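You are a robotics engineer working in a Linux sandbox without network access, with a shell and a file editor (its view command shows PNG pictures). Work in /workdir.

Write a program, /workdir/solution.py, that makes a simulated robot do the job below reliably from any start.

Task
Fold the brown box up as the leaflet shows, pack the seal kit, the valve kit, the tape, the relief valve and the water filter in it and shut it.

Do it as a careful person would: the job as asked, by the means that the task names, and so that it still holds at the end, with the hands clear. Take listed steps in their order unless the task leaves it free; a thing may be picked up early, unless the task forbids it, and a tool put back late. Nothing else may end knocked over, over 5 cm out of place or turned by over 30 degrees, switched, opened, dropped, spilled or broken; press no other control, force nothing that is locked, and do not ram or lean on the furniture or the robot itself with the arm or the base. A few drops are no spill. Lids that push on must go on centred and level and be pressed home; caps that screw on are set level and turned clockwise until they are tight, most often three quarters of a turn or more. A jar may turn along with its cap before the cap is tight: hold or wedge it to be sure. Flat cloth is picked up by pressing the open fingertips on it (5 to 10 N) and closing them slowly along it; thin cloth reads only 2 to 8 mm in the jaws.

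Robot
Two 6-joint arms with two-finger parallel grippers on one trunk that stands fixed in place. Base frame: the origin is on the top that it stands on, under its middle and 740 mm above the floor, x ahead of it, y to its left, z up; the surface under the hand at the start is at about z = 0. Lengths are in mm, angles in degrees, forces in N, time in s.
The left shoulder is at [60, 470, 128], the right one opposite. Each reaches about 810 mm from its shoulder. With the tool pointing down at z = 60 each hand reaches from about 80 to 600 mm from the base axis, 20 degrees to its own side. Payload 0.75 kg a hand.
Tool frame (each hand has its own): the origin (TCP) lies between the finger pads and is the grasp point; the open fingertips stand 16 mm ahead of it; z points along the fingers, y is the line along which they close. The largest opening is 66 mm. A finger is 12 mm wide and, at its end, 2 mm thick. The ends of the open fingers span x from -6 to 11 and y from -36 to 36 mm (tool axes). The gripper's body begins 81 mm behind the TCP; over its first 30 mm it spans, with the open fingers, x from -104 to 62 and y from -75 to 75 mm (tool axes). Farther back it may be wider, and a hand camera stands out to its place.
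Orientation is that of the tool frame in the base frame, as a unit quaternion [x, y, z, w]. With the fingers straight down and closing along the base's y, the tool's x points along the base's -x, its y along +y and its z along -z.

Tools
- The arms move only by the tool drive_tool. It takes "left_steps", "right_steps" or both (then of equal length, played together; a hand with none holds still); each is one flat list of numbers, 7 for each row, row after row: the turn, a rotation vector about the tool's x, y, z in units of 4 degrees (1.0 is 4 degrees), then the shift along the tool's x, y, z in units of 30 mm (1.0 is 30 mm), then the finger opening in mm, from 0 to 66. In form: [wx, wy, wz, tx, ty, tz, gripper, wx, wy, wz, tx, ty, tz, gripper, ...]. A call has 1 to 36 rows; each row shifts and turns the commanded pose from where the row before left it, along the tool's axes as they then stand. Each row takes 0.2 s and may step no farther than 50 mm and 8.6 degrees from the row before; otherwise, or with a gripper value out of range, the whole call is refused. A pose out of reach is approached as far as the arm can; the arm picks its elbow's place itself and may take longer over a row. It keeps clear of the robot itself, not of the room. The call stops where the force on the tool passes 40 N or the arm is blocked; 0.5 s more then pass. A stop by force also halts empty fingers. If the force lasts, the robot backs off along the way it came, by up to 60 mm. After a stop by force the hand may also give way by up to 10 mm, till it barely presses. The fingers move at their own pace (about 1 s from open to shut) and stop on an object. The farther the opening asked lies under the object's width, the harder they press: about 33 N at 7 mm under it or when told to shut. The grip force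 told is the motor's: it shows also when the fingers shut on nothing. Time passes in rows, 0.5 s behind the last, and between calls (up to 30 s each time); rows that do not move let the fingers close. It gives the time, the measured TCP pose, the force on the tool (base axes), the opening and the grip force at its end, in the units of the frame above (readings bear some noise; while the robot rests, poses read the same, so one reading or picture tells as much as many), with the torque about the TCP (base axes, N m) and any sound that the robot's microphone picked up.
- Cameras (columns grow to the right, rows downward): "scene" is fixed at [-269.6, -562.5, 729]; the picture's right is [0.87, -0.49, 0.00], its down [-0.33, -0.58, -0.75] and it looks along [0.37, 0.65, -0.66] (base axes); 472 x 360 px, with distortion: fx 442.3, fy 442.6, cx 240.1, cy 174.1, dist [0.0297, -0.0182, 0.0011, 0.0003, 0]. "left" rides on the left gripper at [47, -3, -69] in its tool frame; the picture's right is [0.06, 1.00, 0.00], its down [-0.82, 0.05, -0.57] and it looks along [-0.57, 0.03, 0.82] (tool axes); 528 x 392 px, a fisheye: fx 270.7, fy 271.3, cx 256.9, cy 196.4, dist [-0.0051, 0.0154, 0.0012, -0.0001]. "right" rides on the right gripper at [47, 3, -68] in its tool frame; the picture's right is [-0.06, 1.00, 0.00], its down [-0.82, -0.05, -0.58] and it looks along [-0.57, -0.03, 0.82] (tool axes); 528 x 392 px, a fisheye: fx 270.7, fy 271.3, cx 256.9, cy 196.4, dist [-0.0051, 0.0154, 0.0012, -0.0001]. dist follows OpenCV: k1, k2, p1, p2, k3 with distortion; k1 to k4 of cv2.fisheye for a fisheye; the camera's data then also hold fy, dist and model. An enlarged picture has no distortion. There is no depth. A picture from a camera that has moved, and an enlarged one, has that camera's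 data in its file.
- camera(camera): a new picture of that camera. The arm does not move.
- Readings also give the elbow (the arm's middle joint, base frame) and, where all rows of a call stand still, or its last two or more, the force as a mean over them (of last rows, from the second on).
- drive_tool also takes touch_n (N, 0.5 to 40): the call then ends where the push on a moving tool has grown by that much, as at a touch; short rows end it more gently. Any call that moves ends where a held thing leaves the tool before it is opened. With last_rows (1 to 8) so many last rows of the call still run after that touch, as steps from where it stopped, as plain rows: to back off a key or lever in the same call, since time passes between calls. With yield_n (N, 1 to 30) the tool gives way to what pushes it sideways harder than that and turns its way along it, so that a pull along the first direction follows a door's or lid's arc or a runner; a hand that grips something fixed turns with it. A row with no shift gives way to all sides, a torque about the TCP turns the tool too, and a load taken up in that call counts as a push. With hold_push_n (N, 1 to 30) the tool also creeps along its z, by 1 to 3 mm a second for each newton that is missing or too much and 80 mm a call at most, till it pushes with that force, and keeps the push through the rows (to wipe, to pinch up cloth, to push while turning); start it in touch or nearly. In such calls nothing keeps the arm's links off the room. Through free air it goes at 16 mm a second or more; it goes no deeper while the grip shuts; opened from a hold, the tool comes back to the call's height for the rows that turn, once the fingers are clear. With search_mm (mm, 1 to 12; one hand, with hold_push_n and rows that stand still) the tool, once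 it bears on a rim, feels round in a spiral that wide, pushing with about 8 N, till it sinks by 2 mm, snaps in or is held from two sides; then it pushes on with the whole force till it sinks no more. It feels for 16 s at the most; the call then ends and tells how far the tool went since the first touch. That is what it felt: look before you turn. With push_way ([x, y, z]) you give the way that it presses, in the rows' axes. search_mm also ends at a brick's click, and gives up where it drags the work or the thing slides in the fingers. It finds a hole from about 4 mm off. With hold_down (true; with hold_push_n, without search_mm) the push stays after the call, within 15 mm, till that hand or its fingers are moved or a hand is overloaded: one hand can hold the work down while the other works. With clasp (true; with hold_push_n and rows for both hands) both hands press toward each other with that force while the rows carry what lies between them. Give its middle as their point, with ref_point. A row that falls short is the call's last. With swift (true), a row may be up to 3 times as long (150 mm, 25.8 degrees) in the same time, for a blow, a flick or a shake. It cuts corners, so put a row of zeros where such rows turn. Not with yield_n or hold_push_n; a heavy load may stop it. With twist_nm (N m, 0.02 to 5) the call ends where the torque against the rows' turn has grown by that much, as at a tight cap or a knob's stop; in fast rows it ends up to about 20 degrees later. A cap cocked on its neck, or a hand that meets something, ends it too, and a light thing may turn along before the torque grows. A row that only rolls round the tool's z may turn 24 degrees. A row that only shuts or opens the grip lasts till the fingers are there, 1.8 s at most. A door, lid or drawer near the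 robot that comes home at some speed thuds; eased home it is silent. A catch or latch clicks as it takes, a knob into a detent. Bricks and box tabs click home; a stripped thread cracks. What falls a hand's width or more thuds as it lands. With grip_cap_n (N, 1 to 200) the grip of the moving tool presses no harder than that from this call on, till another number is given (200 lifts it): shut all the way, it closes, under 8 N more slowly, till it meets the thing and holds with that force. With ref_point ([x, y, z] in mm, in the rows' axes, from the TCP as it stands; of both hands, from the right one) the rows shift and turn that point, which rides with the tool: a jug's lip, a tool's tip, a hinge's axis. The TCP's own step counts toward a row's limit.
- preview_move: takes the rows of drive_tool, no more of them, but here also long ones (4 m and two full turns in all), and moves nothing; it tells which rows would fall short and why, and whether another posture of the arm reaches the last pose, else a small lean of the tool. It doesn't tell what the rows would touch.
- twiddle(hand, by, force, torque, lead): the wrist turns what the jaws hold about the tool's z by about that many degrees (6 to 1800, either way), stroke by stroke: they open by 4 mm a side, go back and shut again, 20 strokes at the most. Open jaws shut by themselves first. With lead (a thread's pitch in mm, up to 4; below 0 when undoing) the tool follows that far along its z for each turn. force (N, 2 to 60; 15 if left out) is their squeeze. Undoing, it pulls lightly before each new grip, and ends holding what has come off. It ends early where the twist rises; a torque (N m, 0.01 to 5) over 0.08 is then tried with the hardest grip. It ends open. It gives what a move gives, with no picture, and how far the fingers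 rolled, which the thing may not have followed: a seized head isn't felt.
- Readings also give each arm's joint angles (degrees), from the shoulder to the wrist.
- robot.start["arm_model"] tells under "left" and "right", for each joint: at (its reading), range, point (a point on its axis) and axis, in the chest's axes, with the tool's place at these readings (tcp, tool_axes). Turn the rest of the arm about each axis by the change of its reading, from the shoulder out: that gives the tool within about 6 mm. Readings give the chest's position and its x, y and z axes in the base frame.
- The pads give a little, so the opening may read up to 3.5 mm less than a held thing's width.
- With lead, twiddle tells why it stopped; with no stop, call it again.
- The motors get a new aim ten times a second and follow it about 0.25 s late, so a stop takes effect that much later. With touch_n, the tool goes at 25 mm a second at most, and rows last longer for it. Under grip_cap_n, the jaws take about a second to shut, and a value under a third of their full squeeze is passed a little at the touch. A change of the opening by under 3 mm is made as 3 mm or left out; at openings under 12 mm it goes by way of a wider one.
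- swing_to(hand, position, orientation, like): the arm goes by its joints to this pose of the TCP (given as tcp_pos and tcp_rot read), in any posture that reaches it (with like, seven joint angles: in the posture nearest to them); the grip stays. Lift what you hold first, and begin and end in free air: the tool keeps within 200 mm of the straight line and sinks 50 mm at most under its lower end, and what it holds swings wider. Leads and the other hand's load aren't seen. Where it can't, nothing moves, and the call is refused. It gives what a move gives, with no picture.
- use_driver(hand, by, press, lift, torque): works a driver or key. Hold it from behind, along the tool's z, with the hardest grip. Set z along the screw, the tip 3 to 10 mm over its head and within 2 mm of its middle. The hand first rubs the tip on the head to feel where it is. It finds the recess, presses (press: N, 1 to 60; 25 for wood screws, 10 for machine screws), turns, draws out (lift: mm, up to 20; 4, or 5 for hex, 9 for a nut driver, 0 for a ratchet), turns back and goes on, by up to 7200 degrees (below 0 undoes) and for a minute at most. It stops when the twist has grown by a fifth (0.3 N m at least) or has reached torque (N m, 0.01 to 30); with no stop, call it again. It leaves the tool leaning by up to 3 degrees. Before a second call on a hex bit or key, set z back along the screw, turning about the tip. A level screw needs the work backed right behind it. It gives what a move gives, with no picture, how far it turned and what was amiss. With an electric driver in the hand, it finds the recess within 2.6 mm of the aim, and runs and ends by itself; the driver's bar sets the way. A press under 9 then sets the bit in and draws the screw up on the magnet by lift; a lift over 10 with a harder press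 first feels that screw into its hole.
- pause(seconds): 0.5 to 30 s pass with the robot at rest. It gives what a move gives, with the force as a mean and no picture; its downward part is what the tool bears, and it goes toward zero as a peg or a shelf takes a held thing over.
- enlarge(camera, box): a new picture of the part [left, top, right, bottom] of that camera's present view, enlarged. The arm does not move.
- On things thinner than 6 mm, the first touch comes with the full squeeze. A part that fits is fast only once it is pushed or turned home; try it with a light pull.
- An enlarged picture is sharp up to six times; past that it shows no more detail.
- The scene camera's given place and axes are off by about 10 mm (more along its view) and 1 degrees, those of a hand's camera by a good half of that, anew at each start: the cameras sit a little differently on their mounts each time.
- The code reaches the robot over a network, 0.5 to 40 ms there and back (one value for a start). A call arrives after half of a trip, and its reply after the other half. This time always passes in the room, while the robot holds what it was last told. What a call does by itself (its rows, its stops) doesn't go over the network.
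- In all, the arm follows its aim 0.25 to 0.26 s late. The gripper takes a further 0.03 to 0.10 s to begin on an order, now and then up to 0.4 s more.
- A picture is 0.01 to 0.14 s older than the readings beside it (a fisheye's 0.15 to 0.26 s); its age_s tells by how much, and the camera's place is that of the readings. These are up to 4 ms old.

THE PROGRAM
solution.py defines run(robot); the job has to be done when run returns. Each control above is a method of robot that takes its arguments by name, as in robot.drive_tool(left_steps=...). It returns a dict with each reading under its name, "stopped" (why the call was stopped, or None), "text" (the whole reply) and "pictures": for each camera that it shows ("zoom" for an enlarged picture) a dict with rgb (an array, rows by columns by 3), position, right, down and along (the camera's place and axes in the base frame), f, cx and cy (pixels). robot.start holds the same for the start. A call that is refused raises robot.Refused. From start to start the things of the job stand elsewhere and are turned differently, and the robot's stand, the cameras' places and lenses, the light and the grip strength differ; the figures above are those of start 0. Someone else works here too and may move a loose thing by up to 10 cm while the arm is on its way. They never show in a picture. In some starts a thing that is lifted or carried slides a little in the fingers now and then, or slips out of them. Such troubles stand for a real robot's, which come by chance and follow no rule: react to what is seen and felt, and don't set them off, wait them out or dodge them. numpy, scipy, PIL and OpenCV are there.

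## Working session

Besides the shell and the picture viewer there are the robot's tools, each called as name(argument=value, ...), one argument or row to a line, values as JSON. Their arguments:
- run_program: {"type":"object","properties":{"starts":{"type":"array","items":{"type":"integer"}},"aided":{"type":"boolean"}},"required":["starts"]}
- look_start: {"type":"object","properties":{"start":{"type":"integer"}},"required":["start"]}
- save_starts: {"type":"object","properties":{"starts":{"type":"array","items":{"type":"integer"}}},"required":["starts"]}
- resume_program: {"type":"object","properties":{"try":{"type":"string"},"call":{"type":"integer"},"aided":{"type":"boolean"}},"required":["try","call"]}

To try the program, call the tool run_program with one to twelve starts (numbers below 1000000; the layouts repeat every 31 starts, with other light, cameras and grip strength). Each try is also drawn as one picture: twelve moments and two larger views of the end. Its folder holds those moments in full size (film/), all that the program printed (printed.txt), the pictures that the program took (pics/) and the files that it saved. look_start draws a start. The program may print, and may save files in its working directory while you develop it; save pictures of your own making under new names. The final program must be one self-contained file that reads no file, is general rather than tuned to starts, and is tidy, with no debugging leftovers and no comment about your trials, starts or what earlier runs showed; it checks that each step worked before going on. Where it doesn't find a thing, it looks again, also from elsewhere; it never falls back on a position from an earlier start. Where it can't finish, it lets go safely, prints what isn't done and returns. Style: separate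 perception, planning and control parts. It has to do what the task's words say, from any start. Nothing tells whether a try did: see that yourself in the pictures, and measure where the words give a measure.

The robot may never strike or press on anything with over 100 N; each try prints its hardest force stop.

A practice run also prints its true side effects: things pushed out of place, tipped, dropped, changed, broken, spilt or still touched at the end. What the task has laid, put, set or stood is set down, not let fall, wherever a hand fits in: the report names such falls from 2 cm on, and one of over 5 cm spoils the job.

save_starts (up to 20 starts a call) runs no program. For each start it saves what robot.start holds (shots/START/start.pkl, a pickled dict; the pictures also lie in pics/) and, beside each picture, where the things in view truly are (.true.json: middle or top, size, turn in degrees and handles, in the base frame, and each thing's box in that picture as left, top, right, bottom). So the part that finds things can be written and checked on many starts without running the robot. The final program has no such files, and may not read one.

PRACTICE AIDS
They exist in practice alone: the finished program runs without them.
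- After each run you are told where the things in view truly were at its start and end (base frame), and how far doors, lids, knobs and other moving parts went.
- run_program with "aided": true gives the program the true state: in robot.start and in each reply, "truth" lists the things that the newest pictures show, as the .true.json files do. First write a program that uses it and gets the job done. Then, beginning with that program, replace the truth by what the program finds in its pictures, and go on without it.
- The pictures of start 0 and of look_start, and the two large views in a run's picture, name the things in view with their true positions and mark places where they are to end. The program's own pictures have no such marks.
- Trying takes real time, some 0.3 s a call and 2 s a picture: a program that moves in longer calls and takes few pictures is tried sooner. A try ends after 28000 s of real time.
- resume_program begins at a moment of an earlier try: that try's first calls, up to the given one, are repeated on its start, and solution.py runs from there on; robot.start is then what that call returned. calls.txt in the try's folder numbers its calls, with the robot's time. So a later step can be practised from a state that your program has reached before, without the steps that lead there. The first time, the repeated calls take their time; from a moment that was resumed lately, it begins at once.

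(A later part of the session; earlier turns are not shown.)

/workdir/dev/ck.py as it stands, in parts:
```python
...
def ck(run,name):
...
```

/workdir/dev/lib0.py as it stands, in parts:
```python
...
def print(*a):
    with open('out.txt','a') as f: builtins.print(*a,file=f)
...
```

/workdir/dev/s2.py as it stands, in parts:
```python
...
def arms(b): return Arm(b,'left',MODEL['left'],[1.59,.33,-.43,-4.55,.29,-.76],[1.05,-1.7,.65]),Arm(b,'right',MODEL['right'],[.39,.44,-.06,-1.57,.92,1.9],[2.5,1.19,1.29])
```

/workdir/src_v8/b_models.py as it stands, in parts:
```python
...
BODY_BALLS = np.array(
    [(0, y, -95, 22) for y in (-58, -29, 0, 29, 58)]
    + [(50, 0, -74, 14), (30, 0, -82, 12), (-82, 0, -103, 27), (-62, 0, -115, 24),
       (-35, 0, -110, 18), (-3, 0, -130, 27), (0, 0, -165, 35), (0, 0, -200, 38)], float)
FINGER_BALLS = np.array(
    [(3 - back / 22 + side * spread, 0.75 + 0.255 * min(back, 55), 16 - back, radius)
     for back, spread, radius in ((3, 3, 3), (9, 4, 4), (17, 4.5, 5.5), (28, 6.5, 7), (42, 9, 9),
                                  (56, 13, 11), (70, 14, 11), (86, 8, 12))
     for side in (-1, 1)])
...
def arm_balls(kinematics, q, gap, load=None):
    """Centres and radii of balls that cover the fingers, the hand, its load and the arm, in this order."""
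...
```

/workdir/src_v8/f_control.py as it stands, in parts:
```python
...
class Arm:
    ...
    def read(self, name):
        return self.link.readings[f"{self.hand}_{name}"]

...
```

```bash
cd /workdir && cat /tmp/t6.py; cat dev/ck.py; sed -n '/^class Kinematics/,$p' src/b_models.py | head -130; grep -n "class ArmErrors" -A22 src/*.py | cut -d- -f3- | head -40
```

```text
import sys
run,a,b=sys.argv[1],int(sys.argv[2]),int(sys.argv[3]); _r=run
exec(open('/workdir/dev/ck.py').read())
st,tr=shot(int(_r.split('start')[1])%31); K={h:Kinematics(st['arm_model'][h],vec(*st['chest position'])) for h in('left','right')}
LOG_,P=pickle.load(open(f'/workdir/runs/{_r}/log.pkl','rb'))
calls=[int(l.split()[0]) for l in open(f'/workdir/runs/{_r}/calls.txt') if 'drive_tool' in l]
for n,e in zip(calls,LOG_):
    if int(sys.argv[2])<=n<=int(sys.argv[3]):
        s=f'{n} '
        for h in (sys.argv[4:] or e):
            q=e[h][0]; tcp,tool=K[h].forward(q)
            s+=f"{h[0]} tip{tcp+tool@TIP} lean{np.degrees(np.arccos(-tool[2,2])):.0f} q{np.round(q)} dq{e[h][1]-q} ff{e[h][3]} F{np.array(e[h][6])} | "
        print(' '.join(s.split()))
# load a checkpoint of a real run into a dry robot: c,j=ck('062_start221','s19')
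import sys,re as _re
_argv=sys.argv; sys.argv=['x']; exec(open('/workdir/dry.py').read()); sys.argv=_argv
def note(*a): print(*a)
def ck(run,name):
    l=[l for l in open(f'/workdir/runs/{run}/out.txt') if l.startswith(f'CHECKPOINT {name} ')][0].split()
    n=int(run.split('start')[1]); fs=sorted(glob.glob(f'/tmp/ck/{float(l[5]):.1f}_*.pkl'),key=os.path.getmtime)
    nm,calls,p,fh,t,_=[x for x in (pickle.load(open(f,'rb')) for f in fs) if x[0]==name and x[1]==int(l[3])][-1]
    T.clear(); T.update(t); c=_live(p); st,_=shot(n if os.path.exists(f'/workdir/shots/{n}') else n%31); r=R(st); c.link=Link(r)
    for h,a in c.arms.items():
        a.link=c.link; c.link.arms.append(a); a.load=None; r.K[h]=a.kinematics; r.put(h,*a.commanded,list(np.insert(a.q*a.kinematics.signs,2,0)))
    c.link.readings=r.out(); c.scene.maps={}; c.front=c.arms[fh]; c.back=c.other(c.front); CELL[0]=c
    return c,Job(c)
src/c_perception.py:437:class ArmErrors:
    """How an arm truly differs from its readings: joints, base, camera place and camera turn."""
    values: np.ndarray = field(default_factory=lambda: np.zeros(15))
    SPREAD = vec(1, 1, 1, 3, 3, 3, 1.5, 1.5, 1.5, 0.4, 0.4, 0.4, 0.4, 0.4, 0.4)

    @property
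    def joints(self):
        return self.values[:6]

    @property
    def base(self):
        return self.values[6:9]

    def camera_place(self, kinematics, view):
        (told_tcp, tcp), (told_tool, tool) = kinematics.forward([view.joints, view.joints + self.joints])
        position, axes = view.told
        askew = tool @ from_rotvec(self.values[12:])
        from_tip = (position - told_tcp) @ told_tool + self.values[9:12] - TIP
        return tcp + self.base + tool @ TIP + askew @ from_tip, askew @ told_tool.T @ axes


def fit_arm_errors(kinematics, sightings, errors, box):
    """Refines both arms' errors and the flat blank's place from (view, edges) pairs of the hands."""
```

```bash
cd /workdir && grep -c "meet the other arm" runs/*/out.txt | grep -v ":0"; grep -c "robot's body" runs/0[67]*/out.txt | grep -v ":0"; head -3 runs/071_start433/calls.txt | cut -c1-200; sed -n 97,99p runs/071_start433/calls.txt | cut -c1-300
```

```text
runs/019_start2/out.txt:1
runs/020_start2/out.txt:15
runs/060_start100/out.txt:1
runs/060_start49/out.txt:1
runs/061_start100/out.txt:5
runs/061_start245/out.txt:2
runs/061_start49/out.txt:5
runs/062_start221/out.txt:2
runs/062_start245/out.txt:1
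runs/062_start49/out.txt:4
runs/064_start100/out.txt:5
runs/064_start143/out.txt:4
runs/064_start245/out.txt:7
runs/067_start328/out.txt:4
runs/068_start328/out.txt:1
runs/070_start328/out.txt:1
runs/071_start328/out.txt:6
runs/071_start433/out.txt:6
runs/061_start100/out.txt:3
runs/064_start100/out.txt:2
runs/064_start245/out.txt:2
runs/068_start333/out.txt:2
runs/068_start335/out.txt:2
1 4.1 s swing_to
2 5.0 s swing_to
3 10.0 s drive_tool
97 159.6 s drive_tool
98 160.6 s drive_tool
99 161.5 s drive_tool
```

```bash
cd /workdir && grep -n "class Kinematics" src/*.py; sed -n '/^class Kinematics/,$p' src/a_geometry.py | head -90; grep -n "def arm_balls" -B24 -A22 src/b_models.py | cut -d- -f2- | cut -c1-170; python3 /tmp/t6.py 071_start433 96 108 | cut -c1-330; python3 /tmp/t6.py 071_start328 45 47| cut -c1-330;python3 /tmp/t6.py 071_start328 70 71| cut -c1-330; python3 /tmp/t6.py 071_start328 124 125| cut -c1-330
```

```text
src/a_geometry.py:74:class Kinematics:
class Kinematics:
    """Closed-form kinematics of one arm. All methods take arrays of poses or joint angles."""

    REAL_JOINTS = [0, 1, 3, 4, 5, 6]

    def __init__(self, model, chest):
        points = np.array(model["point"]) + chest
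        upper = points[3] - points[1]
        mirror = np.sign(model["axis"][0][2])
        self.signs = vec(mirror, 1, 1, mirror, 1, mirror)
        ahead = turn(Z, mirror * model["at"][0]) @ X
        self.shoulder = points[1]
        self.upper = np.linalg.norm(upper)
        self.crook = atan2(upper @ ahead, upper[2]) - model["at"][1]
        self.fore = np.linalg.norm(points[5] - points[3])
        self.hand = np.linalg.norm(np.array(model["tcp"]) + chest - points[5])
        self.low, self.high = np.array(model["range"])[self.REAL_JOINTS].T
        self.low[2] = self.crook + 12       # keeps the elbow from locking straight

    def links(self, q):
        """Elbow, wrist, TCP, tool orientation and the six joint axes."""
        q1, q2, q3, q4, q5, q6 = np.moveaxis(np.asarray(q, float), -1, 0)
        waist = turn(Z, q1)
        forearm = waist @ turn(Y, q2 + q3) @ turn(Z, q4)
        tool = forearm @ turn(Y, q5) @ turn(Z, q6)
        elbow = self.shoulder + self.upper * (waist @ turn(Y, q2 + self.crook))[..., 2]
        wrist = elbow + self.fore * forearm[..., 2]
        axes = np.stack([waist[..., 2], waist[..., 1], waist[..., 1],
                         forearm[..., 2], forearm[..., 1], tool[..., 2]], -2)
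        return elbow, wrist, wrist + self.hand * tool[..., 2], tool, axes

    def forward(self, q):
        return self.links(q)[2:4]

    def inverse(self, tcp, tool, near=None):
        """Joint angles, elbow up and straight if out of reach. `near` picks the wrist's posture."""
        to_wrist = tcp - self.hand * tool[..., 2] - self.shoulder
        span = np.linalg.norm(to_wrist, axis=-1)
        stretch = (span ** 2 - self.upper ** 2 - self.fore ** 2) / (2 * self.upper * self.fore)
        bend = np.degrees(np.arccos(np.clip(stretch, -1, 1)))
        q1 = atan2(to_wrist[..., 1], to_wrist[..., 0])
        q2 = (atan2(np.hypot(to_wrist[..., 0], to_wrist[..., 1]), to_wrist[..., 2]) - self.crook
              - atan2(self.fore * sin(bend), self.upper + self.fore * cos(bend)))
        q3 = bend + self.crook
        rest = np.swapaxes(turn(Z, q1) @ turn(Y, q2 + q3), -1, -2) @ tool
        q = np.stack([q1, q2, q3, atan2(rest[..., 1, 2], rest[..., 0, 2]),
                      atan2(np.hypot(rest[..., 0, 2], rest[..., 1, 2]), rest[..., 2, 2]),
                      atan2(rest[..., 2, 1], -rest[..., 2, 0])], -1)
        if near is None:
            return q
        flipped = wrap(q * vec(1, 1, 1, 1, -1, 1) + vec(0, 0, 0, 180, 0, 180))
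        return np.where(np.abs(wrap(q[..., 3:4] - near[3])) > 90, flipped, q)

    def room(self, q):
        """Degrees left to the nearest joint limit; negative out of reach."""
        return np.minimum(q - self.low, self.high - q).min(-1)

    def torques(self, q, point, force):
        """Joint torques (N m) that make the hand push with `force` at `point` (tool frame)."""
        elbow, wrist, tcp, tool, axes = self.links(q)
        pivots = np.array([self.shoulder, self.shoulder, elbow, wrist, wrist, wrist])
        return np.cross(axes, tcp + tool @ point - pivots) @ force / 1000

    def weight_levers(self, q):
        """Lever (m) of gravity about each joint for the upper arm, forearm, tool z and tool x."""
        elbow, wrist, _, tool, axes = self.links(q)
        parts = np.array([elbow - self.shoulder, wrist - elbow, 100 * tool[:, 2], 100 * tool[:, 0]])
        return axes @ np.cross(parts, -Z).T / 1000


# Balls (x, y, z, radius) that cover the hand's body in the tool frame, and one finger's at gap 0.
BODY_BALLS = np.array(
    [(0, y, -95, 22) for y in (-58, -29, 0, 29, 58)]
    + [(50, 0, -74, 14), (30, 0, -82, 12), (-82, 0, -103, 27), (-62, 0, -115, 24),
       (-35, 0, -110, 18), (-3, 0, -130, 27), (0, 0, -165, 35), (0, 0, -200, 38)], float)
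FINGER_BALLS = np.array(
    [(3 - back / 22 + side * spread, 0.75 + 0.255 * min(back, 55), 16 - back, radius)
     for back, spread, radius in ((3, 3, 3), (9, 4, 4), (17, 4.5, 5.5), (28, 6.5, 7), (42, 9, 9),
                                  (56, 13, 11), (70, 14, 11), (86, 8, 12))
     for side in (-1, 1)])
LINK_BALLS = 12


16:def arm_balls(kinematics, q, gap, load=None):
    """Centres and radii of balls that cover the fingers, the hand, its load and the arm, in this order."""
    finger = FINGER_BALLS + vec(0, gap / 2, 0, 0)
    held = [(x * (load.size[0] / 2 - 8), y * (load.size[1] / 2 - 8), 11, 10)
            for x in (-1, -0.5, 0, 0.5, 1) for y in (-1, 1)] if load else []
    hand = np.vstack([finger, finger * vec(1, -1, 1, 1), BODY_BALLS, *held])
    elbow, wrist, tcp, tool, _ = kinematics.links(q)
    elbow, wrist = elbow[..., None, :], wrist[..., None, :]
    along = np.linspace(0.15, 1, 6)[:, None]
    centres = np.concatenate([tcp[..., None, :] + hand[:, :3] @ np.swapaxes(tool, -1, -2),
                              wrist + along * (elbow - wrist),
                              elbow + along * (kinematics.shoulder - elbow)], -2)
    return centres, np.r_[hand[:, 3], np.full(6, 34.0), np.full(6, 45.0)]


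CARD = 3.0          # thickness of the card


@dataclass(frozen=True)
class Panel:
    """A rigid part of the blank, in the flat blank's frame: x to its right, y toward its lid."""
    parent: str
    hinge: tuple            # a point of its crease
96 l tip[202.6 103.7 78.1] lean16 q[-74. 20. 90. 10. 83. 19.] dq[-0.3 -0.2 -1.1 0.3 0.1 -0.5] ff[0. 0. 0.] F[-1.5 7.7 -0.2] | r tip[ 55.6 173.1 29.9] lean36 q[90. 41. 71. 3. 33. -2.] dq[-0. -1.8 -1.4 0.3 0.3 -0.3] ff[0. 0. 0.] F[ 0.9 6.1 -2. ] |
97 l tip[202.3 102.7 78.2] lean17 q[-74. 21. 90. 10. 83. 19.] dq[-0.2 -0.4 -0.8 0.1 -0. -0.1] ff[0. 0. 0.] F[-1.4 6.9 -1.2] | r tip[ 24.8 169.9 192.6] lean40 q[ 93. 31. 59. 2. 50. -24.] dq[-24.4 -58.8 49.6 1.1 33.9 20.8] ff[0. 0. 0.] F[-1. 2.3 -2.2] |
98 l tip[202.3 102.6 78.3] lean17 q[-74. 21. 90. 10. 83. 19.] dq[-0.2 -0.4 -0.8 0.1 -0.1 -0.1] ff[0. 0. 0.] F[-1.2 6.6 -0.3] | r tip[ 25.3 170. 193.1] lean40 q[ 93. 31. 59. 2. 50. -24.] dq[-0.3 -3.5 -2.1 -1. -0.2 -3.4] ff[0. 0. 0.] F[-1. 3.2 -1.2] |
99 l tip[202.3 103.2 78.2] lean17 q[-75. 21. 90. 10. 83. 19.] dq[-0.1 -0.5 -0.8 -0. -0.3 0. ] ff[0. 0. 0.] F[-1.9 8.5 -1.2] | r tip[ 25.4 169.9 193.3] lean40 q[ 93. 31. 59. 2. 50. -24.] dq[-0.3 -3.5 -2.1 -1. -0.2 -3.4] ff[0. 0. 0.] F[-0.2 2.8 -1. ] |
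100 l tip[201.5 104.3 137.8] lean17 q[-75. 18. 82. 10. 93. 20.] dq[-0.1 -1.7 -0.9 0. -0. 0.3] ff[0. 0. 0.] F[ 0.3 0. -4.1] | r tip[ 25.5 170.2 194.1] lean40 q[ 93. 30. 59. 2. 50. -24.] dq[-0.3 -3.4 -2.1 -0.8 -0.1 -3.5] ff[0. 0. 0.] F[-0.4 2.8 -1.2] |
101 l tip[201.5 104.1 138.3] lean17 q[-75. 18. 82. 10. 94. 20.] dq[-0.1 -1.7 -0.8 0. -0.1 0.3] ff[0. 0. 0.] F[ 0.2 0.3 -3.7] | r tip[ 25.5 170.2 194.4] lean41 q[ 93. 30. 59. 2. 50. -24.] dq[-0.3 -3.4 -2.1 -0.8 -0.1 -3.5] ff[0. 0. 0.] F[-1.7 2.1 -1.6] |
106 l tip[201.5 103.2 139.8] lean17 q[-75. 17. 82. 10. 93. 20.] dq[-0.1 -1.5 -0.8 0. 0.1 0.3] ff[0. 0. 0.] F[ 1.7 -4.8 -1.4] | r tip[ 25.9 170.2 195.7] lean41 q[ 93. 30. 59. 2. 50. -24.] dq[-0.3 -3.3 -2.1 -0.9 -0. -3.5] ff[0. 0. 0.] F[-0.2 3.1 -1.2] |
107 l tip[201.1 105.9 78.9] lean17 q[-75. 20. 90. 10. 83. 19.] dq[ 0.2 -0.2 0.1 -0. -0.2 0. ] ff[0. 0. 0.] F[ 1.1 -1.2 1.8] | r tip[ 26. 170.2 196.2] lean41 q[ 93. 30. 59. 2. 50. -24.] dq[-0.3 -3.3 -2. -0.9 -0.1 -3.4] ff[0. 0. 0.] F[-0.4 3.4 -1. ] |
108 l tip[201.2 105.9 78.5] lean17 q[-75. 20. 90. 10. 83. 19.] dq[ 0.2 -0.2 0.1 -0. -0.1 0. ] ff[0. 0. 0.] F[ 0.6 -1.1 2.6] | r tip[ 25.9 170.2 196.5] lean41 q[ 93. 30. 59. 2. 50. -24.] dq[-24.3 -59.5 49.7 1.3 34.3 21.4] ff[0. 0. 0.] F[-1.3 3.7 -1.6] |
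45 l tip[219. 114.5 1.1] lean8 q[-63. 21. 104. -7. 60. 47.] dq[-0.5 0.4 0.1 0.1 -0.6 0.1] ff[ 0. 0. -10.] F[-0.7 3.5 14.4] | r tip[ 18.6 186.3 -8.2] lean31 q[ 89. 51. 59. 19. 44. 135.] dq[-0.1 1.6 1. -1. 1.4 -0.4] ff[ 0. 0. -27.] F[-0.7 1.6 15.8] |
46 l tip[209.7 115.6 1.3] lean8 q[-64. 20. 105. -7. 60. 46.] dq[-3.7 -1. 1.1 -1.2 1.5 -0.3] ff[-17.9 6.3 -8. ] F[ 9. -6.7 3.6] | r tip[ 18.8 185.9 -7.9] lean31 q[ 89. 51. 58. 20. 44. 135.] dq[-4.5 1.6 1.3 -1.8 1. 0. ] ff[ 9.8 -3.5 -27. ] F[-7.4 9.2 17.5] |
47 l tip[209.7 115.6 1.3] lean8 q[-64. 20. 105. -7. 60. 46.] dq[-3.7 -1. 1.1 -1.2 1.5 -0.3] ff[-17.9 6.3 -8. ] F[ 9.8 -6.9 1.3] | r tip[ 18.9 185.9 -7.9] lean31 q[ 89. 51. 58. 20. 44. 135.] dq[-4.5 1.6 1.3 -1.8 1. 0. ] ff[ 9.8 -3.5 -27. ] F[-7.3 10.8 16.4] |
70 l tip[217.9 112. 1.2] lean8 q[-63. 21. 104. -7. 60. 47.] dq[-0.1 0.3 0.2 -0.2 -0.6 0.2] ff[ 0. 0. -10.] F[-0.3 1.5 14.1] | r tip[ 13.7 184.7 -8.2] lean31 q[ 90. 50. 59. 19. 44. 136.] dq[ 0.3 1.6 0.8 -0.7 1.5 -0.2] ff[ 0. 0. -27.] F[ 0.3 8. 14.8] |
71 l tip[207.9 113.4 1.3] lean8 q[-64. 21. 105. -7. 60. 47.] dq[-3.5 -1.1 1. -1.1 1.5 -0.6] ff[-17.9 6.4 -8. ] F[-1.8 1.5 1.8] | r tip[ 13.7 184.2 -8.2] lean31 q[ 89. 50. 59. 20. 45. 135.] dq[-4. 1.4 1.4 -1.8 0.7 0.2] ff[ 9.8 -3.5 -27. ] F[-0.1 -1.2 1.8] |
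124 l tip[226.5 98.7 16.8] lean14 q[ -60. 25. 95. -11. 70. -130.] dq[ 0.2 -0.4 -0.1 -0.1 -0.2 0.2] ff[0. 0. 0.] F[-0.7 1.1 1.8] | r tip[ 32.5 188.4 -6.1] lean20 q[ 91. 61. 33. 6. 67. -32.] dq[ 0.4 1.5 0.9 -0.5 1.1 -0.4] ff[ 0. 0. -27.] F[ 0.9 -5.7 15.7] |
125 l tip[139.2 129.2 29.2] lean22 q[ -66. 17. 108. -18. 71. -133.] dq[-2.2 1. 2.2 -0.8 -2.1 0. ] ff[ -5.5 1.9 -13. ] F[ 8.1 -6.7 3.7] | r tip[ 32.3 188.2 -6.2] lean20 q[ 91. 61. 34. 6. 66. -32.] dq[-1. 2. 0.1 -0.9 1.9 -0.2] ff[ 3. -1. -27.] F[-2.1 6.8 16.7] |
```

```bash
cd /workdir && cat > /tmp/t15.py <<'E'
import sys
exec(open('/workdir/dev/ck.py').read())
def dist(c,ql,qr,gl,gr):
    a,ra=arm_balls(c.arms['left'].kinematics,ql,gl); b,rb=arm_balls(c.arms['right'].kinematics,qr,gr)
    d=cdist(a,b)-ra[:,None]-rb; i,j=np.unravel_index(d.argmin(),d.shape); return f'{d.min():.0f} (l{i} r{j}) at {a[i]} {b[j]}'
for run,ckn,cs in(('071_start433','s0',(96,97,108,119,130)),('071_start328','cal',(45,46,71,125,146))):
    c,j=ck(run,ckn); print(run,[(h,a.errors.values[:9]) for h,a in c.arms.items()], len(FINGER_BALLS)*2, len(BODY_BALLS))
    LOG_,P=pickle.load(open(f'/workdir/runs/{run}/log.pkl','rb'))
    calls=[int(l.split()[0]) for l in open(f'/workdir/runs/{run}/calls.txt') if 'drive_tool' in l]
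    for n,e in zip(calls,LOG_):
        if n in cs:
            l,r=e['left'],e['right']; gl=0 if '328' in run else 26
            print(n,'true',dist(c,l[0]+c.arms['left'].errors.joints,r[0]+c.arms['right'].errors.joints,gl,66)[:16],'read',dist(c,l[0],r[0],gl,66),'cmd',dist(c,l[1],r[1],gl,66)[:16])
E
python3 /tmp/t15.py 2>&1 | cut -c1-250
```

```text
071_start433 [('left', array([ 0.6, -0.4, -0.1, -2. , -2.8,  4.1,  0.1, -0.5, -1.5])), ('right', array([ 0.3,  0.3, -0.1, -3.4, -0.3,  2.9, -0.1,  0.5,  0.9]))] 32 13
96 true 20 (l32 r43) at  read 16 (l32 r43) at [133.4  78.4 179.3] [ 61.3  70.  178.7] cmd 14 (l32 r32) at 
97 true 23 (l46 r32) at  read 20 (l46 r32) at [154.6 130.2 317.5] [ 83.5 121.3 292.3] cmd 181 (l44 r39) at
108 true 20 (l46 r32) at  read 17 (l46 r32) at [153.  132.8 318.1] [ 84.3 120.7 295.9] cmd 194 (l44 r39) at
119 true 17 (l46 r32) at  read 15 (l46 r32) at [153.2 132.8 318.3] [ 85.1 118.  306.8] cmd 194 (l44 r39) at
130 true 17 (l46 r32) at  read 15 (l46 r32) at [152.6 134.4 323.6] [ 85.7 117.  309.5] cmd 194 (l44 r39) at
071_start328 [('left', array([-0.4,  0.4, -0.3,  0.9,  0.6,  2.4, -0.2,  1.5,  0.9])), ('right', array([-1.1, -1. ,  0.3,  5.4, -1. ,  0.9,  0.2, -1.5, -0.1]))] 32 13
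45 true 42 (l32 r36) at  read 53 (l32 r36) at [178.2 125.  118.9] [ 94.  162.9  88.9] cmd 57 (l32 r36) at 
46 true 34 (l32 r36) at  read 45 (l32 r36) at [168.8 125.4 119.1] [ 94.4 163.1  89.2] cmd -10 (l32 r43) at
71 true 36 (l32 r36) at  read 47 (l32 r36) at [167.  124.3 119. ] [ 89.9 162.1  88.7] cmd -4 (l32 r43) at 
125 true 16 (l36 r43) at  read 22 (l36 r43) at [127.6 136.  153.6] [ 49.6 131.2 164.5] cmd -5 (l36 r43) at 
146 true 13 (l36 r43) at  read 19 (l36 r43) at [122.  135.1 157.4] [ 45.9 130.5 162.5] cmd -10 (l36 r43) at
```

```bash
cd /workdir && for n in 420 425; do echo "## $n"; awk '/CHECKPOINT s7/,/CHECKPOINT s11/' runs/071_start$n/out.txt | sed -E 's/ (ls|rs|lbe|rbe|lfe|rfe|front|rim|inner)[=~]-?[0-9]+//g' | cut -c1-200 | head -$([ $n = 420 ] && echo 60 || echo 26); done; tail -1 runs/071_start425/out.txt | cut -c1-40
```

```text
## 420
CHECKPOINT s7 call 334 t 551.4 [161 28 4]
berth [158.5  28.5   4. ] 6
merit 17.9 -1
meas #340 t559 [-1.2 -1.7 -0. ]
rocked #343 r (-0.1 -78.9 27.3) e(-0.1 -1.5 -0.3) F(2 7 -3) g8 [161 20 4 t20]
merit 14.5 (0, 3, 28)
meas #348 t570 [ 0.  -5.3  0.1] back -3/0
grip   #350 l (0.3 293.3 135.7) e(0.3 -2.4 0.5) F(-0 0 1) g2 [161 19 4 t20] lid=1 flap=23
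up     #352 l (8.9 2.5 215.2) e(8.9 -9.9 2.9) F(-5 12 -4) g2 [167 29 3 t4] lid=29 flap=-22
off    #355 l (11.8 274.5 176.8) e(0.9 -0.6 0.9) F(0 -2 -3) g30 [162 29 4] lid=12 flap=-5
meas #362 t599 [-5.4 -3.8  1.1] lid 6/12
CHECKPOINT s8 call 363 t 601.1 [162 29 3] lid=12 flap=-5
berth [166.5   1.    0. ] 12
merit 17.8 -1
meas #373 t613 [-5.2 -3.6  1.1]
way [162.4  13.7  -1.8] 6
meas #380 t620 [-5.6  2.  -0.6]
meas #386 t624 [-5.4 -2.3 -0.5] back 37/0 lid 9/12
meas #391 t630 [-5.7 -2.5 -0.6]
meas #396 t635 [-5.1 -2.5 -0.6] back 37/35 lid 8/12
merit 15.4 8
grip   #400 l (-133.4 210.2 119.4) e(0.6 -0.5 -0.4) F(-3 -1 2) g2 [168 1 0] back=35 lid~12 flap~-5
held   #402 l (-90.7 187.8 141.1) e(-2.3 -2.7 1.2) F(2 0 2) g2 [168 1 1] back=36 lid=10 flap=-5 lw=113
off    #405 l (-125.8 200.9 170.6) e(-4.4 -1.3 1.4) F(2 -0 -4) g30 [167 1 1] back=39 lid~10 flap~-5 lw=64
merit 9.3 (-1, 2)
swept  #407 l (-95.3 202.3 124.9) e(-3.3 -2.3 1.9) F(-6 3 -3) g44 [167 1 1] back=37 lid=11 flap=-5 lw=124
flat 4.0 32.9 #409 l (-93.1 208.2 119.1) e(-4.1 0.0 -0.3) F(-3 -1 0) g4 [167 1 0] back=37 lid=9 flap=-5 lw=172
out    #411 l (-141.6 226.4 146.7) e(2.6 -1.5 1.9) F(2 -1 -4) g44 [167 1 0] back=35 lid~9 flap~-5 lw=102
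meas #415 t681 [-1.1 -0.5  0.4] lw 100/102 back 33/35 lid 11/9
CHECKPOINT s9 call 416 t 682.5 [167 1 0] back=35 lid~9 flap~-5 lw=102
berth [166.5   1.   -0. ] 12
merit 12.3 4
grip   #419 l (134.6 213.2 116.7) e(0.6 -0.5 0.8) F(-2 2 2) g2 [167 1 0] back=35 lid~9 flap~-5 lw~102
held   #421 l (86.9 192.9 136.4) e(-1.5 -1.0 0.1) F(1 -1 0) g2 [168 1 0] back=33 lid=11 flap=-6 rw=115 lw~102
off    #424 l (118.3 213.4 162.9) e(1.2 -1.0 2.0) F(0 -1 -4) g30 [168 1 0] back=33 lid~11 flap=-6 rw=66 lw~102
merit 10.0 (1, 2)
swept  #426 l (94.4 206.8 120.7) e(2.4 -1.0 1.5) F(8 -1 -2) g44 [167 1 0] back=34 lid=10 flap=-6 rw=118 lw~102
flat 4.0 32.6 #428 l (91.0 210.8 117.3) e(2.0 -0.4 1.8) F(4 0 1) g4 [167 1 0] back=36 lid=9 flap=-6 rw=172 lw~102
out    #430 l (146.0 229.6 143.1) e(1.8 -1.7 2.4) F(-1 -2 -4) g44 [167 1 0] back=34 lid~9 flap~-6 rw=102 lw~102
meas #434 t727 [-0.3 -0.6  0.7] rw 102/102 back 32/34 lid 12/9
CHECKPOINT s10 call 435 t 728.8 [167 1 0] back=34 lid~9 flap~-6 rw=102 lw~102
berth [166.5   0.   -0. ] 12
merit 15.0 (45, 3, 12)
grip   #438 l (45.5 257.6 153.6) e(0.5 -1.1 0.0) F(-1 1 2) g2 [167 1 0] back=35 lid=9 flap=-8 rw=102 lw~102
held   #440 l (51.7 249.9 97.8) e(6.7 -2.5 2.5) F(-6 11 4) g2 [168 0 -1] back=4 lid=24 flap=108 rw=102 lw~102
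off    #443 l (61.8 214.5 195.3) e(6.9 -4.9 2.2) F(-5 5 -2) g30 [168 0 -1] back=15 lid~14 flap=60 rw~102 lw~102
meas #447 t755 [-0.1  0.4  0.9] lid 14/14
CHECKPOINT s11 call 450 t 762.7 [168 2 -1] back=15 lid~14 flap~60 rw~102 lw~102
## 425
CHECKPOINT s7 call 348 t 540.8 [171 29 9]
berth [165.   28.    9.5] 13
merit 17.9 -1
meas #354 t549 [ 0.5 -1.8  0.4]
rocked #357 r (0.5 -77.0 28.2) e(0.5 0.4 0.6) F(3 7 -1) g8 [172 22 9 t20]
merit 15.8 (0, 7, 28)
meas #362 t560 [ 1.1 -6.   0.1] back -2/0
grip   #364 l (-0.8 292.9 140.3) e(-0.8 -1.3 1.3) F(4 -2 0) g2 [172 21 9 t20] lid=1 flap=25
up     #366 l (1.8 4.5 215.2) e(1.8 -8.0 2.9) F(-2 11 -2) g2 [172 32 10 t3] lid=29 flap=-21
off    #369 l (20.9 270.1 173.7) e(0.3 -0.9 1.6) F(-4 0 -2) g30 [172 32 9] lid=12 flap=-5
meas #376 t588 [ -4.  -12.5  -1.5] lid 44/12
TROUBLE #376 the back wall does not stand | raise_back [171 32 9] lid=12 flap=-5
meas #385 t597 [1.2 0.2 0.3] lid 10/12
berth [168.5  30.    4.5] 14
merit 17.8 -1
meas #392 t606 [1.6 0.2 0.3]
rocked #395 r (0.1 -77.0 27.7) e(0.1 0.5 0.1) F(3 6 -3) g8 [171 26 9 t20] lid=10 flap=-6
merit 16.6 (0, 1, 18)
meas #400 t616 [ 0.8 -4.   0.4] back 35/0
grip   #402 l (-0.3 178.3 264.5) e(-0.3 -1.2 0.9) F(1 -5 3) g2 [171 26 9 t21] lid=11 flap=15
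up     #404 l (0.4 5.5 217.1) e(0.4 -6.9 4.8) F(1 12 -4) g2 [171 36 9 t3] lid=29 flap=-21
off    #407 l (-2.9 252.4 196.0) e(-2.9 3.7 -6.9) F(-2 -1 -3) g30 [170 36 9] lid=12 flap=-4
meas #414 t640 [2.  0.8 0.4] lid 13/12
CHECKPOINT s8 call 415 t 642.2 [170 35 9] lid=12 flap=-4
berth [165.   34.5   8. ] 14
meas #420 t648 [2.7 0.8 0.1]
real 2075 cpu 82 [180 25 6] rim=80 inner
```

```bash
cd /workdir && for d in runs/068_* runs/071_*; do echo -n "$(basename $d) "; awk '/CHECKPOINT s7/,/CHECKPOINT s8/' $d/out.txt | grep -E "^(rocked|grip|up|CHECKPOINT s8|TROUBLE|  !)" | sed -E 's/ (ls|rs|lbe|rbe|lfe|rfe|front|rim|inner|lw|rw)[=~]-?[0-9]+//g; s/#[0-9]+ [lr] \([^)]*\)//; s/F\([^)]*\)//; s/\[[^]t]*(t[0-9.]+)?\]/\1/; s/call [0-9]+ t [0-9.]+//; s/CHECKPOINT s8/END/' | cut -c1-70 | tr -s ' ' | tr '\n' '|'; echo; done | cut -c1-260
```

```text
068_start312 rocked e(0.0 0.2 0.4) g9 t20|grip e(-1.0 -1.2 -1.8) g2 t20 flap=24|up e(-7.0 -7.6 4.9) g2 t4 lid=28 flap=-21|END lid=11 flap=-5|
068_start314 rocked e(-0.4 -0.1 -0.6) g9 t20|grip e(0.7 -0.9 -1.0) g3 t20 flap=21|up e(2.6 -13.9 6.9) g2 t7 lid=29 flap=-26|END lid=12 flap=-9|
068_start317 rocked e(0.2 -0.3 1.0) g8 t20|grip e(-1.3 -0.7 -0.1) g2 t20 lid=1 flap=23|up e(2.8 -9.9 7.9) g2 t4 lid=27 flap=-22|END lid=10 flap=-5|
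068_start320 rocked e(0.5 -2.3 0.6) g8 t20|grip e(0.4 -1.1 -0.2) g2 t20 flap=25|up e(3.7 -6.0 7.3) g2 t5 lid=27 flap=-22|END lid=10 flap=-5|
068_start321 
068_start322 rocked e(0.5 0.1 -0.9) g9 t20|grip e(-1.5 -0.8 -1.5) g3 t20 lid=1 flap=20|up e(3.3 -11.0 -1.0) g3 t4 lid=30 flap=-20|END lid=12 flap=-5|
068_start323 rocked e(0.2 -0.1 0.1) g9 t20|grip e(-0.9 -1.7 0.2) g3 t20 lid=1 flap=22|up e(0.2 -10.8 -0.4) g2 t4 lid=30 flap=-23|END lid=12 flap=-7|
068_start328 
068_start329 rocked e(-0.0 -2.0 0.4) g9 t20|grip e(-1.0 -2.3 2.5) g2 t20 lid=1 flap=24|up e(3.3 -6.4 2.4) g2 t3 lid=29 flap=-20|END lid=12 flap=-4|
068_start331 
068_start333 rocked e(0.8 0.3 -0.4) g8 t20|grip e(-2.1 -1.6 2.7) g2 t21 lid=1 flap=24|up e(-2.1 -3.7 7.4) g2 t4 lid=26 flap=-20|END lid=10 flap=-4|
068_start335 
071_start321 rocked e(-1.5 0.0 0.6) g8 t20|grip e(3.0 -2.7 -1.1) g2 t21 lid=1 flap=25|up e(1.4 -12.6 5.9) g2 t6 lid=28 flap=-25|END lid=11 flap=-8|
071_start328 
071_start331 rocked e(0.4 0.9 0.4) g8 t20|grip e(0.3 -2.1 0.5) g2 t21 lid=1 flap=24|up e(7.1 -8.4 2.0) g2 t3 lid=28 flap=-20|END lid=11 flap=-4|
071_start335 rocked e(-0.2 0.0 -0.3) g9 t20|grip e(0.7 -1.7 2.0) g3 t20 lid=1 flap=22|up e(2.4 -9.4 1.1) g2 t3 lid=30 flap=-22|END lid=12 flap=-6|
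071_start403 rocked e(-0.5 -0.8 0.4) g9 t20|grip e(-2.3 -0.5 -1.2) g2 t20 lid=1 flap=24|up e(2.8 -8.4 5.2) g2 t4 lid=28 flap=-21|END lid=11 flap=-4|
071_start404 rocked e(0.5 -0.3 -0.6) g8 t20|grip e(-2.1 -1.0 -3.1) g2 t21 flap=26|up e(4.9 -8.4 2.4) g2 t3 lid=28 flap=-20|END lid=11 flap=-3|
071_start411 rocked e(-1.0 -0.3 -1.4) g8 t20|grip e(-0.7 -1.4 2.0) g2 t20 lid=1 flap=22|up e(1.1 -5.9 3.6) g2 t5 lid=28 flap=-20|END lid=11 flap=-5|
071_start419 rocked e(-0.8 0.4 -0.4) g8 t20|grip e(2.5 -1.6 -1.9) g2 t20 flap=25|up e(-0.9 -10.1 8.3) g2 t5 lid=28 flap=-24|END lid=11 flap=-6|
071_start420 rocked e(-0.1 -1.5 -0.3) g8 t20|grip e(0.3 -2.4 0.5) g2 t20 lid=1 flap=23|up e(8.9 -9.9 2.9) g2 t4 lid=29 flap=-22|END lid=12 flap=-5|
071_start425 rocked e(0.5 0.4 0.6) g8 t20|grip e(-0.8 -1.3 1.3) g2 t20 lid=1 flap=25|up e(1.8 -8.0 2.9) g2 t3 lid=29 flap=-21|TROUBLE #376 the back wall does not stand | raise_back lid=12 flap=-5|rocked e(0.1 0.5 0.1) g8 t20 lid=10 flap=-6|grip e(-0.3 -1.2 0.9
071_start429 rocked e(0.2 -1.1 -2.3) g8 t20|grip e(-2.2 -1.4 -1.2) g2 t20 lid=1 flap=25|up e(2.6 -10.0 8.1) g2 t5 lid=28 flap=-23|END lid=11 flap=-6|
071_start433 
```

```bash
cd /workdir && for d in runs/068_* runs/071_*; do grep -q "CHECKPOINT s16" $d/out.txt || continue; echo -n "$(basename $d) "; awk '/CHECKPOINT s10/,/CHECKPOINT s11/' $d/out.txt | grep -E "^merit|^berth" | tr '\n' ' ';  awk '/CHECKPOINT s10/,/CHECKPOINT s11/' $d/out.txt | grep -E "^(held|off)" | grep -oE "back[=~][0-9]+" | tr '\n' ' '; awk '/CHECKPOINT s16/,0' $d/out.txt | grep -m1 "^meas" | cut -d']' -f2; done; awk '/CHECKPOINT s16/,0' runs/071_start420/out.txt | sed -E 's/ (ls|rs|lbe|rbe|lfe|rfe|front|rim|inner)[=~]-?[0-9]+//g' | cut -c1-170 | head -32
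```

```text
068_start312 berth [ 175.  -30. -184.] 14 merit 16.6 -1 merit 15.7 (-45, 4, 22) back=14 back=28  back 29/27 lid 10/11
068_start314 berth [175.  30.   4.] 14 merit 16.6 1 merit 15.6 (45, 3, 22) back=10 back=23  back 30/23 lid 5/12
068_start317 berth [175.  30.   4.] 14 merit 16.6 1 merit 15.8 (45, 3, 22) back=18 back=32  back 32/32 lid 10/11
068_start320 berth [172.   5.  -3.] 14 merit 16.6 1 merit 15.9 (0, 3, 12) back=4 back=14  back 13/14 lid 11/10
068_start322 berth [166.5  33.5  -1.5] 11 merit 16.7 1 merit 15.8 (0, 3, 12) back=10 back=23  back 20/23 lid 16/12
068_start323 berth [175.   32.    3.5] 14 merit 16.7 1 merit 15.8 (45, 3, 22) back=6 back=17  back 17/16 lid 12/12
068_start329 berth [175.  30.   4.] 14 merit 16.7 1 merit 15.9 (45, 3, 12) back=7 back=19  back 17/18 lid 13/11
068_start333 berth [168.5  35.5   3. ] 14 merit 16.6 1 merit 15.8 (45, 3, 12) back=6 back=18  back 21/16 lid 3/10
071_start321 berth [ 175.  -30. -184.] 14 merit 16.6 -1 merit 16.1 (-45, 4, 22) back=13 back=26  back 20/25 lid 19/11
071_start331 berth [175.  30.   4.] 14 merit 16.6 1 merit 15.8 (45, 3, 22) back=20 back=32  back 29/32 lid 13/11
071_start335 berth [161.5  36.5  -3.5] 5 merit 16.6 1 merit 15.5 (45, 3, 22) back=17 back=30  back 29/29 lid 9/12
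071_start403 berth [171.5  32.    3.5] 14 merit 16.7 1 merit 15.7 (45, 3, 22) back=17 back=31  back 30/31 lid 12/11
071_start404 berth [175.  30.   4.] 14 merit 16.6 1 merit 15.8 (45, 3, 22) back=15 back=29  back 24/28 lid 15/12
071_start411 berth [175.   30.5   4.5] 14 merit 16.6 1 merit 15.7 (45, 3, 22) back=15 back=30  back 28/29 lid 13/11
071_start419 berth [175. -30. 176.] 14 merit 16.6 -1 merit 15.7 (-45, 4, 22) back=17 back=31  back 33/30 lid 7/11
071_start420 berth [166.5   0.   -0. ] 12 merit 15.0 (45, 3, 12) back=4 back=15  back 16/14 lid 10/11
071_start425 berth [170.   30.    3.5] 14 merit 16.7 1 merit 16.1 (45, 3, 22) back=15 back=28  back 39/27 lid -3/12
071_start429 berth [175.  30.   4.] 14 merit 16.6 1 merit 15.7 (45, 3, 12) back=11 back=24  back 17/23 lid 20/11
CHECKPOINT s16 call 563 t 913.9 [168 -8 -2] back=14 lid~11 flap~60 rw~102 lw~102
berth [166.5   0.    0. ] 12
meas #568 t920 [-5.  -5.3 -0.6] back 16/14 lid 10/11
merit 13.6 (31, -1)
merit 9.7 (1, 10, 10)
meas #575 t928 [0.5 0.3 0.2]
part   #577 l (4.8 56.2 173.2) e(4.8 -7.6 5.4) F(-3 5 -2) g18 [168 -7 -3] back~14 lid~8 flap~59 rw~102 lw~102
part   #578 l (-0.8 43.7 109.3) e(-0.8 1.6 -0.4) F(-0 -0 3) g66 [168 -7 -3] back=3 lid~8 flap~59 rw~102 lw~102
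part   #579 l (1.6 33.6 87.3) e(1.6 0.1 -0.0) F(-2 5 1) g66 [168 -6 -3] back=3 lid~8 flap~59 rw~102 lw~102
part   #580 l (2.2 26.7 83.4) e(2.2 0.5 0.2) F(-2 5 1) g66 [168 -6 -3] back=3 lid~8 flap~59 rw~102 lw~102
meas #585 t946 [ 1.9 -0.3  0.4] lid 65/8 flap 56/59
tucked #586 r (0.4 -55.6 98.0) e(0.4 6.0 4.3) F(-0 -4 1) g50 [168 -6 -3] back=3 lid~8 flap~59 rw~102 lw~102
in     #587 l (-2.2 27.4 64.7) e(-2.2 2.4 -1.4) F(-1 -1 3) g66 [168 -6 -3] back=3 lid~8 flap~59 rw~102 lw~102
home   #589 l (-1.9 28.1 53.6) e(-1.9 2.9 -1.5) F(-1 -1 3) g66 [168 -6 -3] back=3 lid~8 flap~59 rw~102 lw~102
meas #596 t968 [-1.  -1.9  0.5] lid 8/8
TROUBLE #596 the lid is not down | shut [168 -6 -3] back~3 lid=8 flap=59 rw=102 lw=102
meas #603 t973 [-4.1 -2.1 -0.4] lid 7/8
berth [166.5   0.   -0. ] 12
meas #608 t976 [-3.8 -2.  -0.3] back 4/3 lid 7/8
merit 13.6 (31, -1)
merit 9.2 (1, 0, 10)
TROUBLE #611 an arm has no free way | travel < approach < tuck_lid < shut [168 -6 -3] back~3 lid=8 flap=59 rw=102 lw=102
meas #618 t985 [-4.2 -1.5 -0.4] lid 6/8
berth [166.5   0.   -0. ] 12
meas #623 t989 [-4.1 -1.5 -0.3] back 5/3 lid 6/8
merit 13.6 (31, -1)
merit 9.3 (1, 0, 10)
TROUBLE #626 an arm has no free way | travel < approach < tuck_lid < shut [168 -6 -3] back~3 lid=8 flap=59 rw=102 lw=102
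meas #633 t999 [-4.3 -0.8 -0.5] lid 6/8
berth [166.5   0.    0. ] 12
meas #638 t1003 [-4.2 -0.8 -0.5] back 4/3 lid 6/8
merit 13.6 (31, -1)
```

```bash
cd /workdir && sed -n '/^class Silhouettes/,/^def /p' src/c_perception.py | head -62; grep -n "balls\|as_read" src/*.py dev/dbg.py dry.py | grep -v "^src/b_" | cut -c1-150 | grep -v "src/e_\|src/f_"; cat sub.py; cat dryall.sh
```

```text
class Silhouettes:
    """Compares boxes with the brown parts of some views."""

    SHRINK = 3

    def __init__(self, views):
        self.views, self.weights = views, []
        for view in views:
            signs = np.nan_to_num(2 * np.sign(view.evidence(BROWN)) - 1)
            self.weights.append(signs[::self.SHRINK, ::self.SHRINK] / ((signs > 0).sum() / self.SHRINK ** 2 + 2000))

    def overlap(self, box):
        rings = [box.point(name, panel.ring) for name, panel in PANELS.items()]
        total = 0.0
        for view, weights in zip(self.views, self.weights):
            pixels = np.clip(view.project(np.vstack(rings)) / self.SHRINK, -999, 999)
            covered = np.zeros(weights.shape, np.uint8)
            for ring in np.split((16 * pixels).astype(np.int32), np.cumsum([len(ring) for ring in rings[:-1]])):
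                cv2.fillPoly(covered, [ring], 1, shift=4)
            total += (weights * covered).sum()
        return total

    def scan(self, box, ranges):
        """The box with that combination of the creases' angles which suits best."""
        def fitness(angles):
            change = sum(abs(angle - box.angles[name]) for name, angle in angles.items())
            return self.overlap(box.folded(angles)) - change / 1e4

        return box.folded(max((dict(zip(ranges, angles)) for angles in itertools.product(*ranges.values())), key=fitness))

    def scan_lid(self, box):
        """The box with back wall, lid and flap as the views show them, however they stand."""
        box = self.scan(box, {"back": range(0, 91, 10), "lid": range(0, 101, 10)})
        for step in (4, 4, 2):
            box = self.scan(box, {"flap": range(0, 121, 2 * step)})
            box = self.scan(box, {name: np.clip(box.angles[name] + step * np.arange(-3, 4), 0, most)
                                  for name, most in (("back", 92), ("lid", 110))})
        return box


def fit_box(views, box, spreads, reaches=(14, 7, 3)):
src/c_perception.py:21:        self.hands = np.empty((0, 3)), np.empty(0)  # balls that may hide things
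src/g_cell.py:30:        merits = [Planner(arm, self.room, self.other(arm).balls()).assess([motion(style)], [self.box], spared)[0][0]
src/g_cell.py:54:        def steps(arm, other_balls=None):
src/g_cell.py:55:            way = Planner(arm, self.room, other_balls).route(joints[arm], gaps[arm])
src/g_cell.py:67:            plan = {first: steps(first, second.balls())}
src/g_cell.py:69:                plan[second] = steps(second, first.balls(joints[first], gaps[first]))
src/g_cell.py:81:                arm.balls(own[min(index, len(own) - 1)][0], gaps[arm]) for arm, own in steps.items())
src/g_cell.py:91:        view.hands = tuple(np.concatenate(parts) for parts in zip(*(arm.balls() for arm in self.arms.values())))
src/g_cell.py:167:            crowded = Planner(self.back, self.room, self.front.balls(pair[1])).clearance(pair[0], OPEN)[0] < 40
src/g_cell.py:272:                postures = Planner(arm, self.room, self.back.balls()).lookouts([near.at(0, 0, 0)], (230, 290), 200)
dev/dbg.py:109:        ce,ra=arm.balls(q,aim.gap or 0); nf=2*len(FINGER_BALLS)
dev/dbg.py:110:        box=aim.box or box; oc,orr=c.other(arm).balls()
def sub(f,a,b,n=1):
    f='/workdir/'+f; s=open(f).read(); assert a in s,(f,a); assert n==0 or s.count(a)==n,(f,a,s.count(a)); open(f,'w').write(s.replace(a,b))

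def between(f,a,b,new):
    p='/workdir/'+f; s=open(p).read(); assert s.count(a)==1,(a,s.count(a)); i=s.index(a); j=s.index(b,i+1) if b else len(s); open(p,'w').write(s[:i]+new+s[j:])
#!/bin/bash
# dry-runs the given layouts (default all) and prints, per layout, the best pair merits, berths and any exception
cd /workdir; all=(${@:-$(seq 0 30)}); h=$(( (${#all[@]}+1)/2 ))
(D=a L=99999 python3 dry.py ${all[@]:0:$h} > /tmp/a.txt & D=b L=99999 python3 dry.py ${all[@]:$h} > /tmp/b.txt; wait)
cat /tmp/a.txt /tmp/b.txt | awk '/^==/{printf "\n%s:",$2} /^pair|^slide|^merit/{if($2>-50&&$2<'${M:-11}')printf " %s@%s",$2,s} /^CHECK/{s=$2} /^berth/{if($NF<14)printf " b%s",$NF} /^EXC|^TROUBLE/{printf " %s",substr($0,1,90)}' | grep -v ':$'; echo
```

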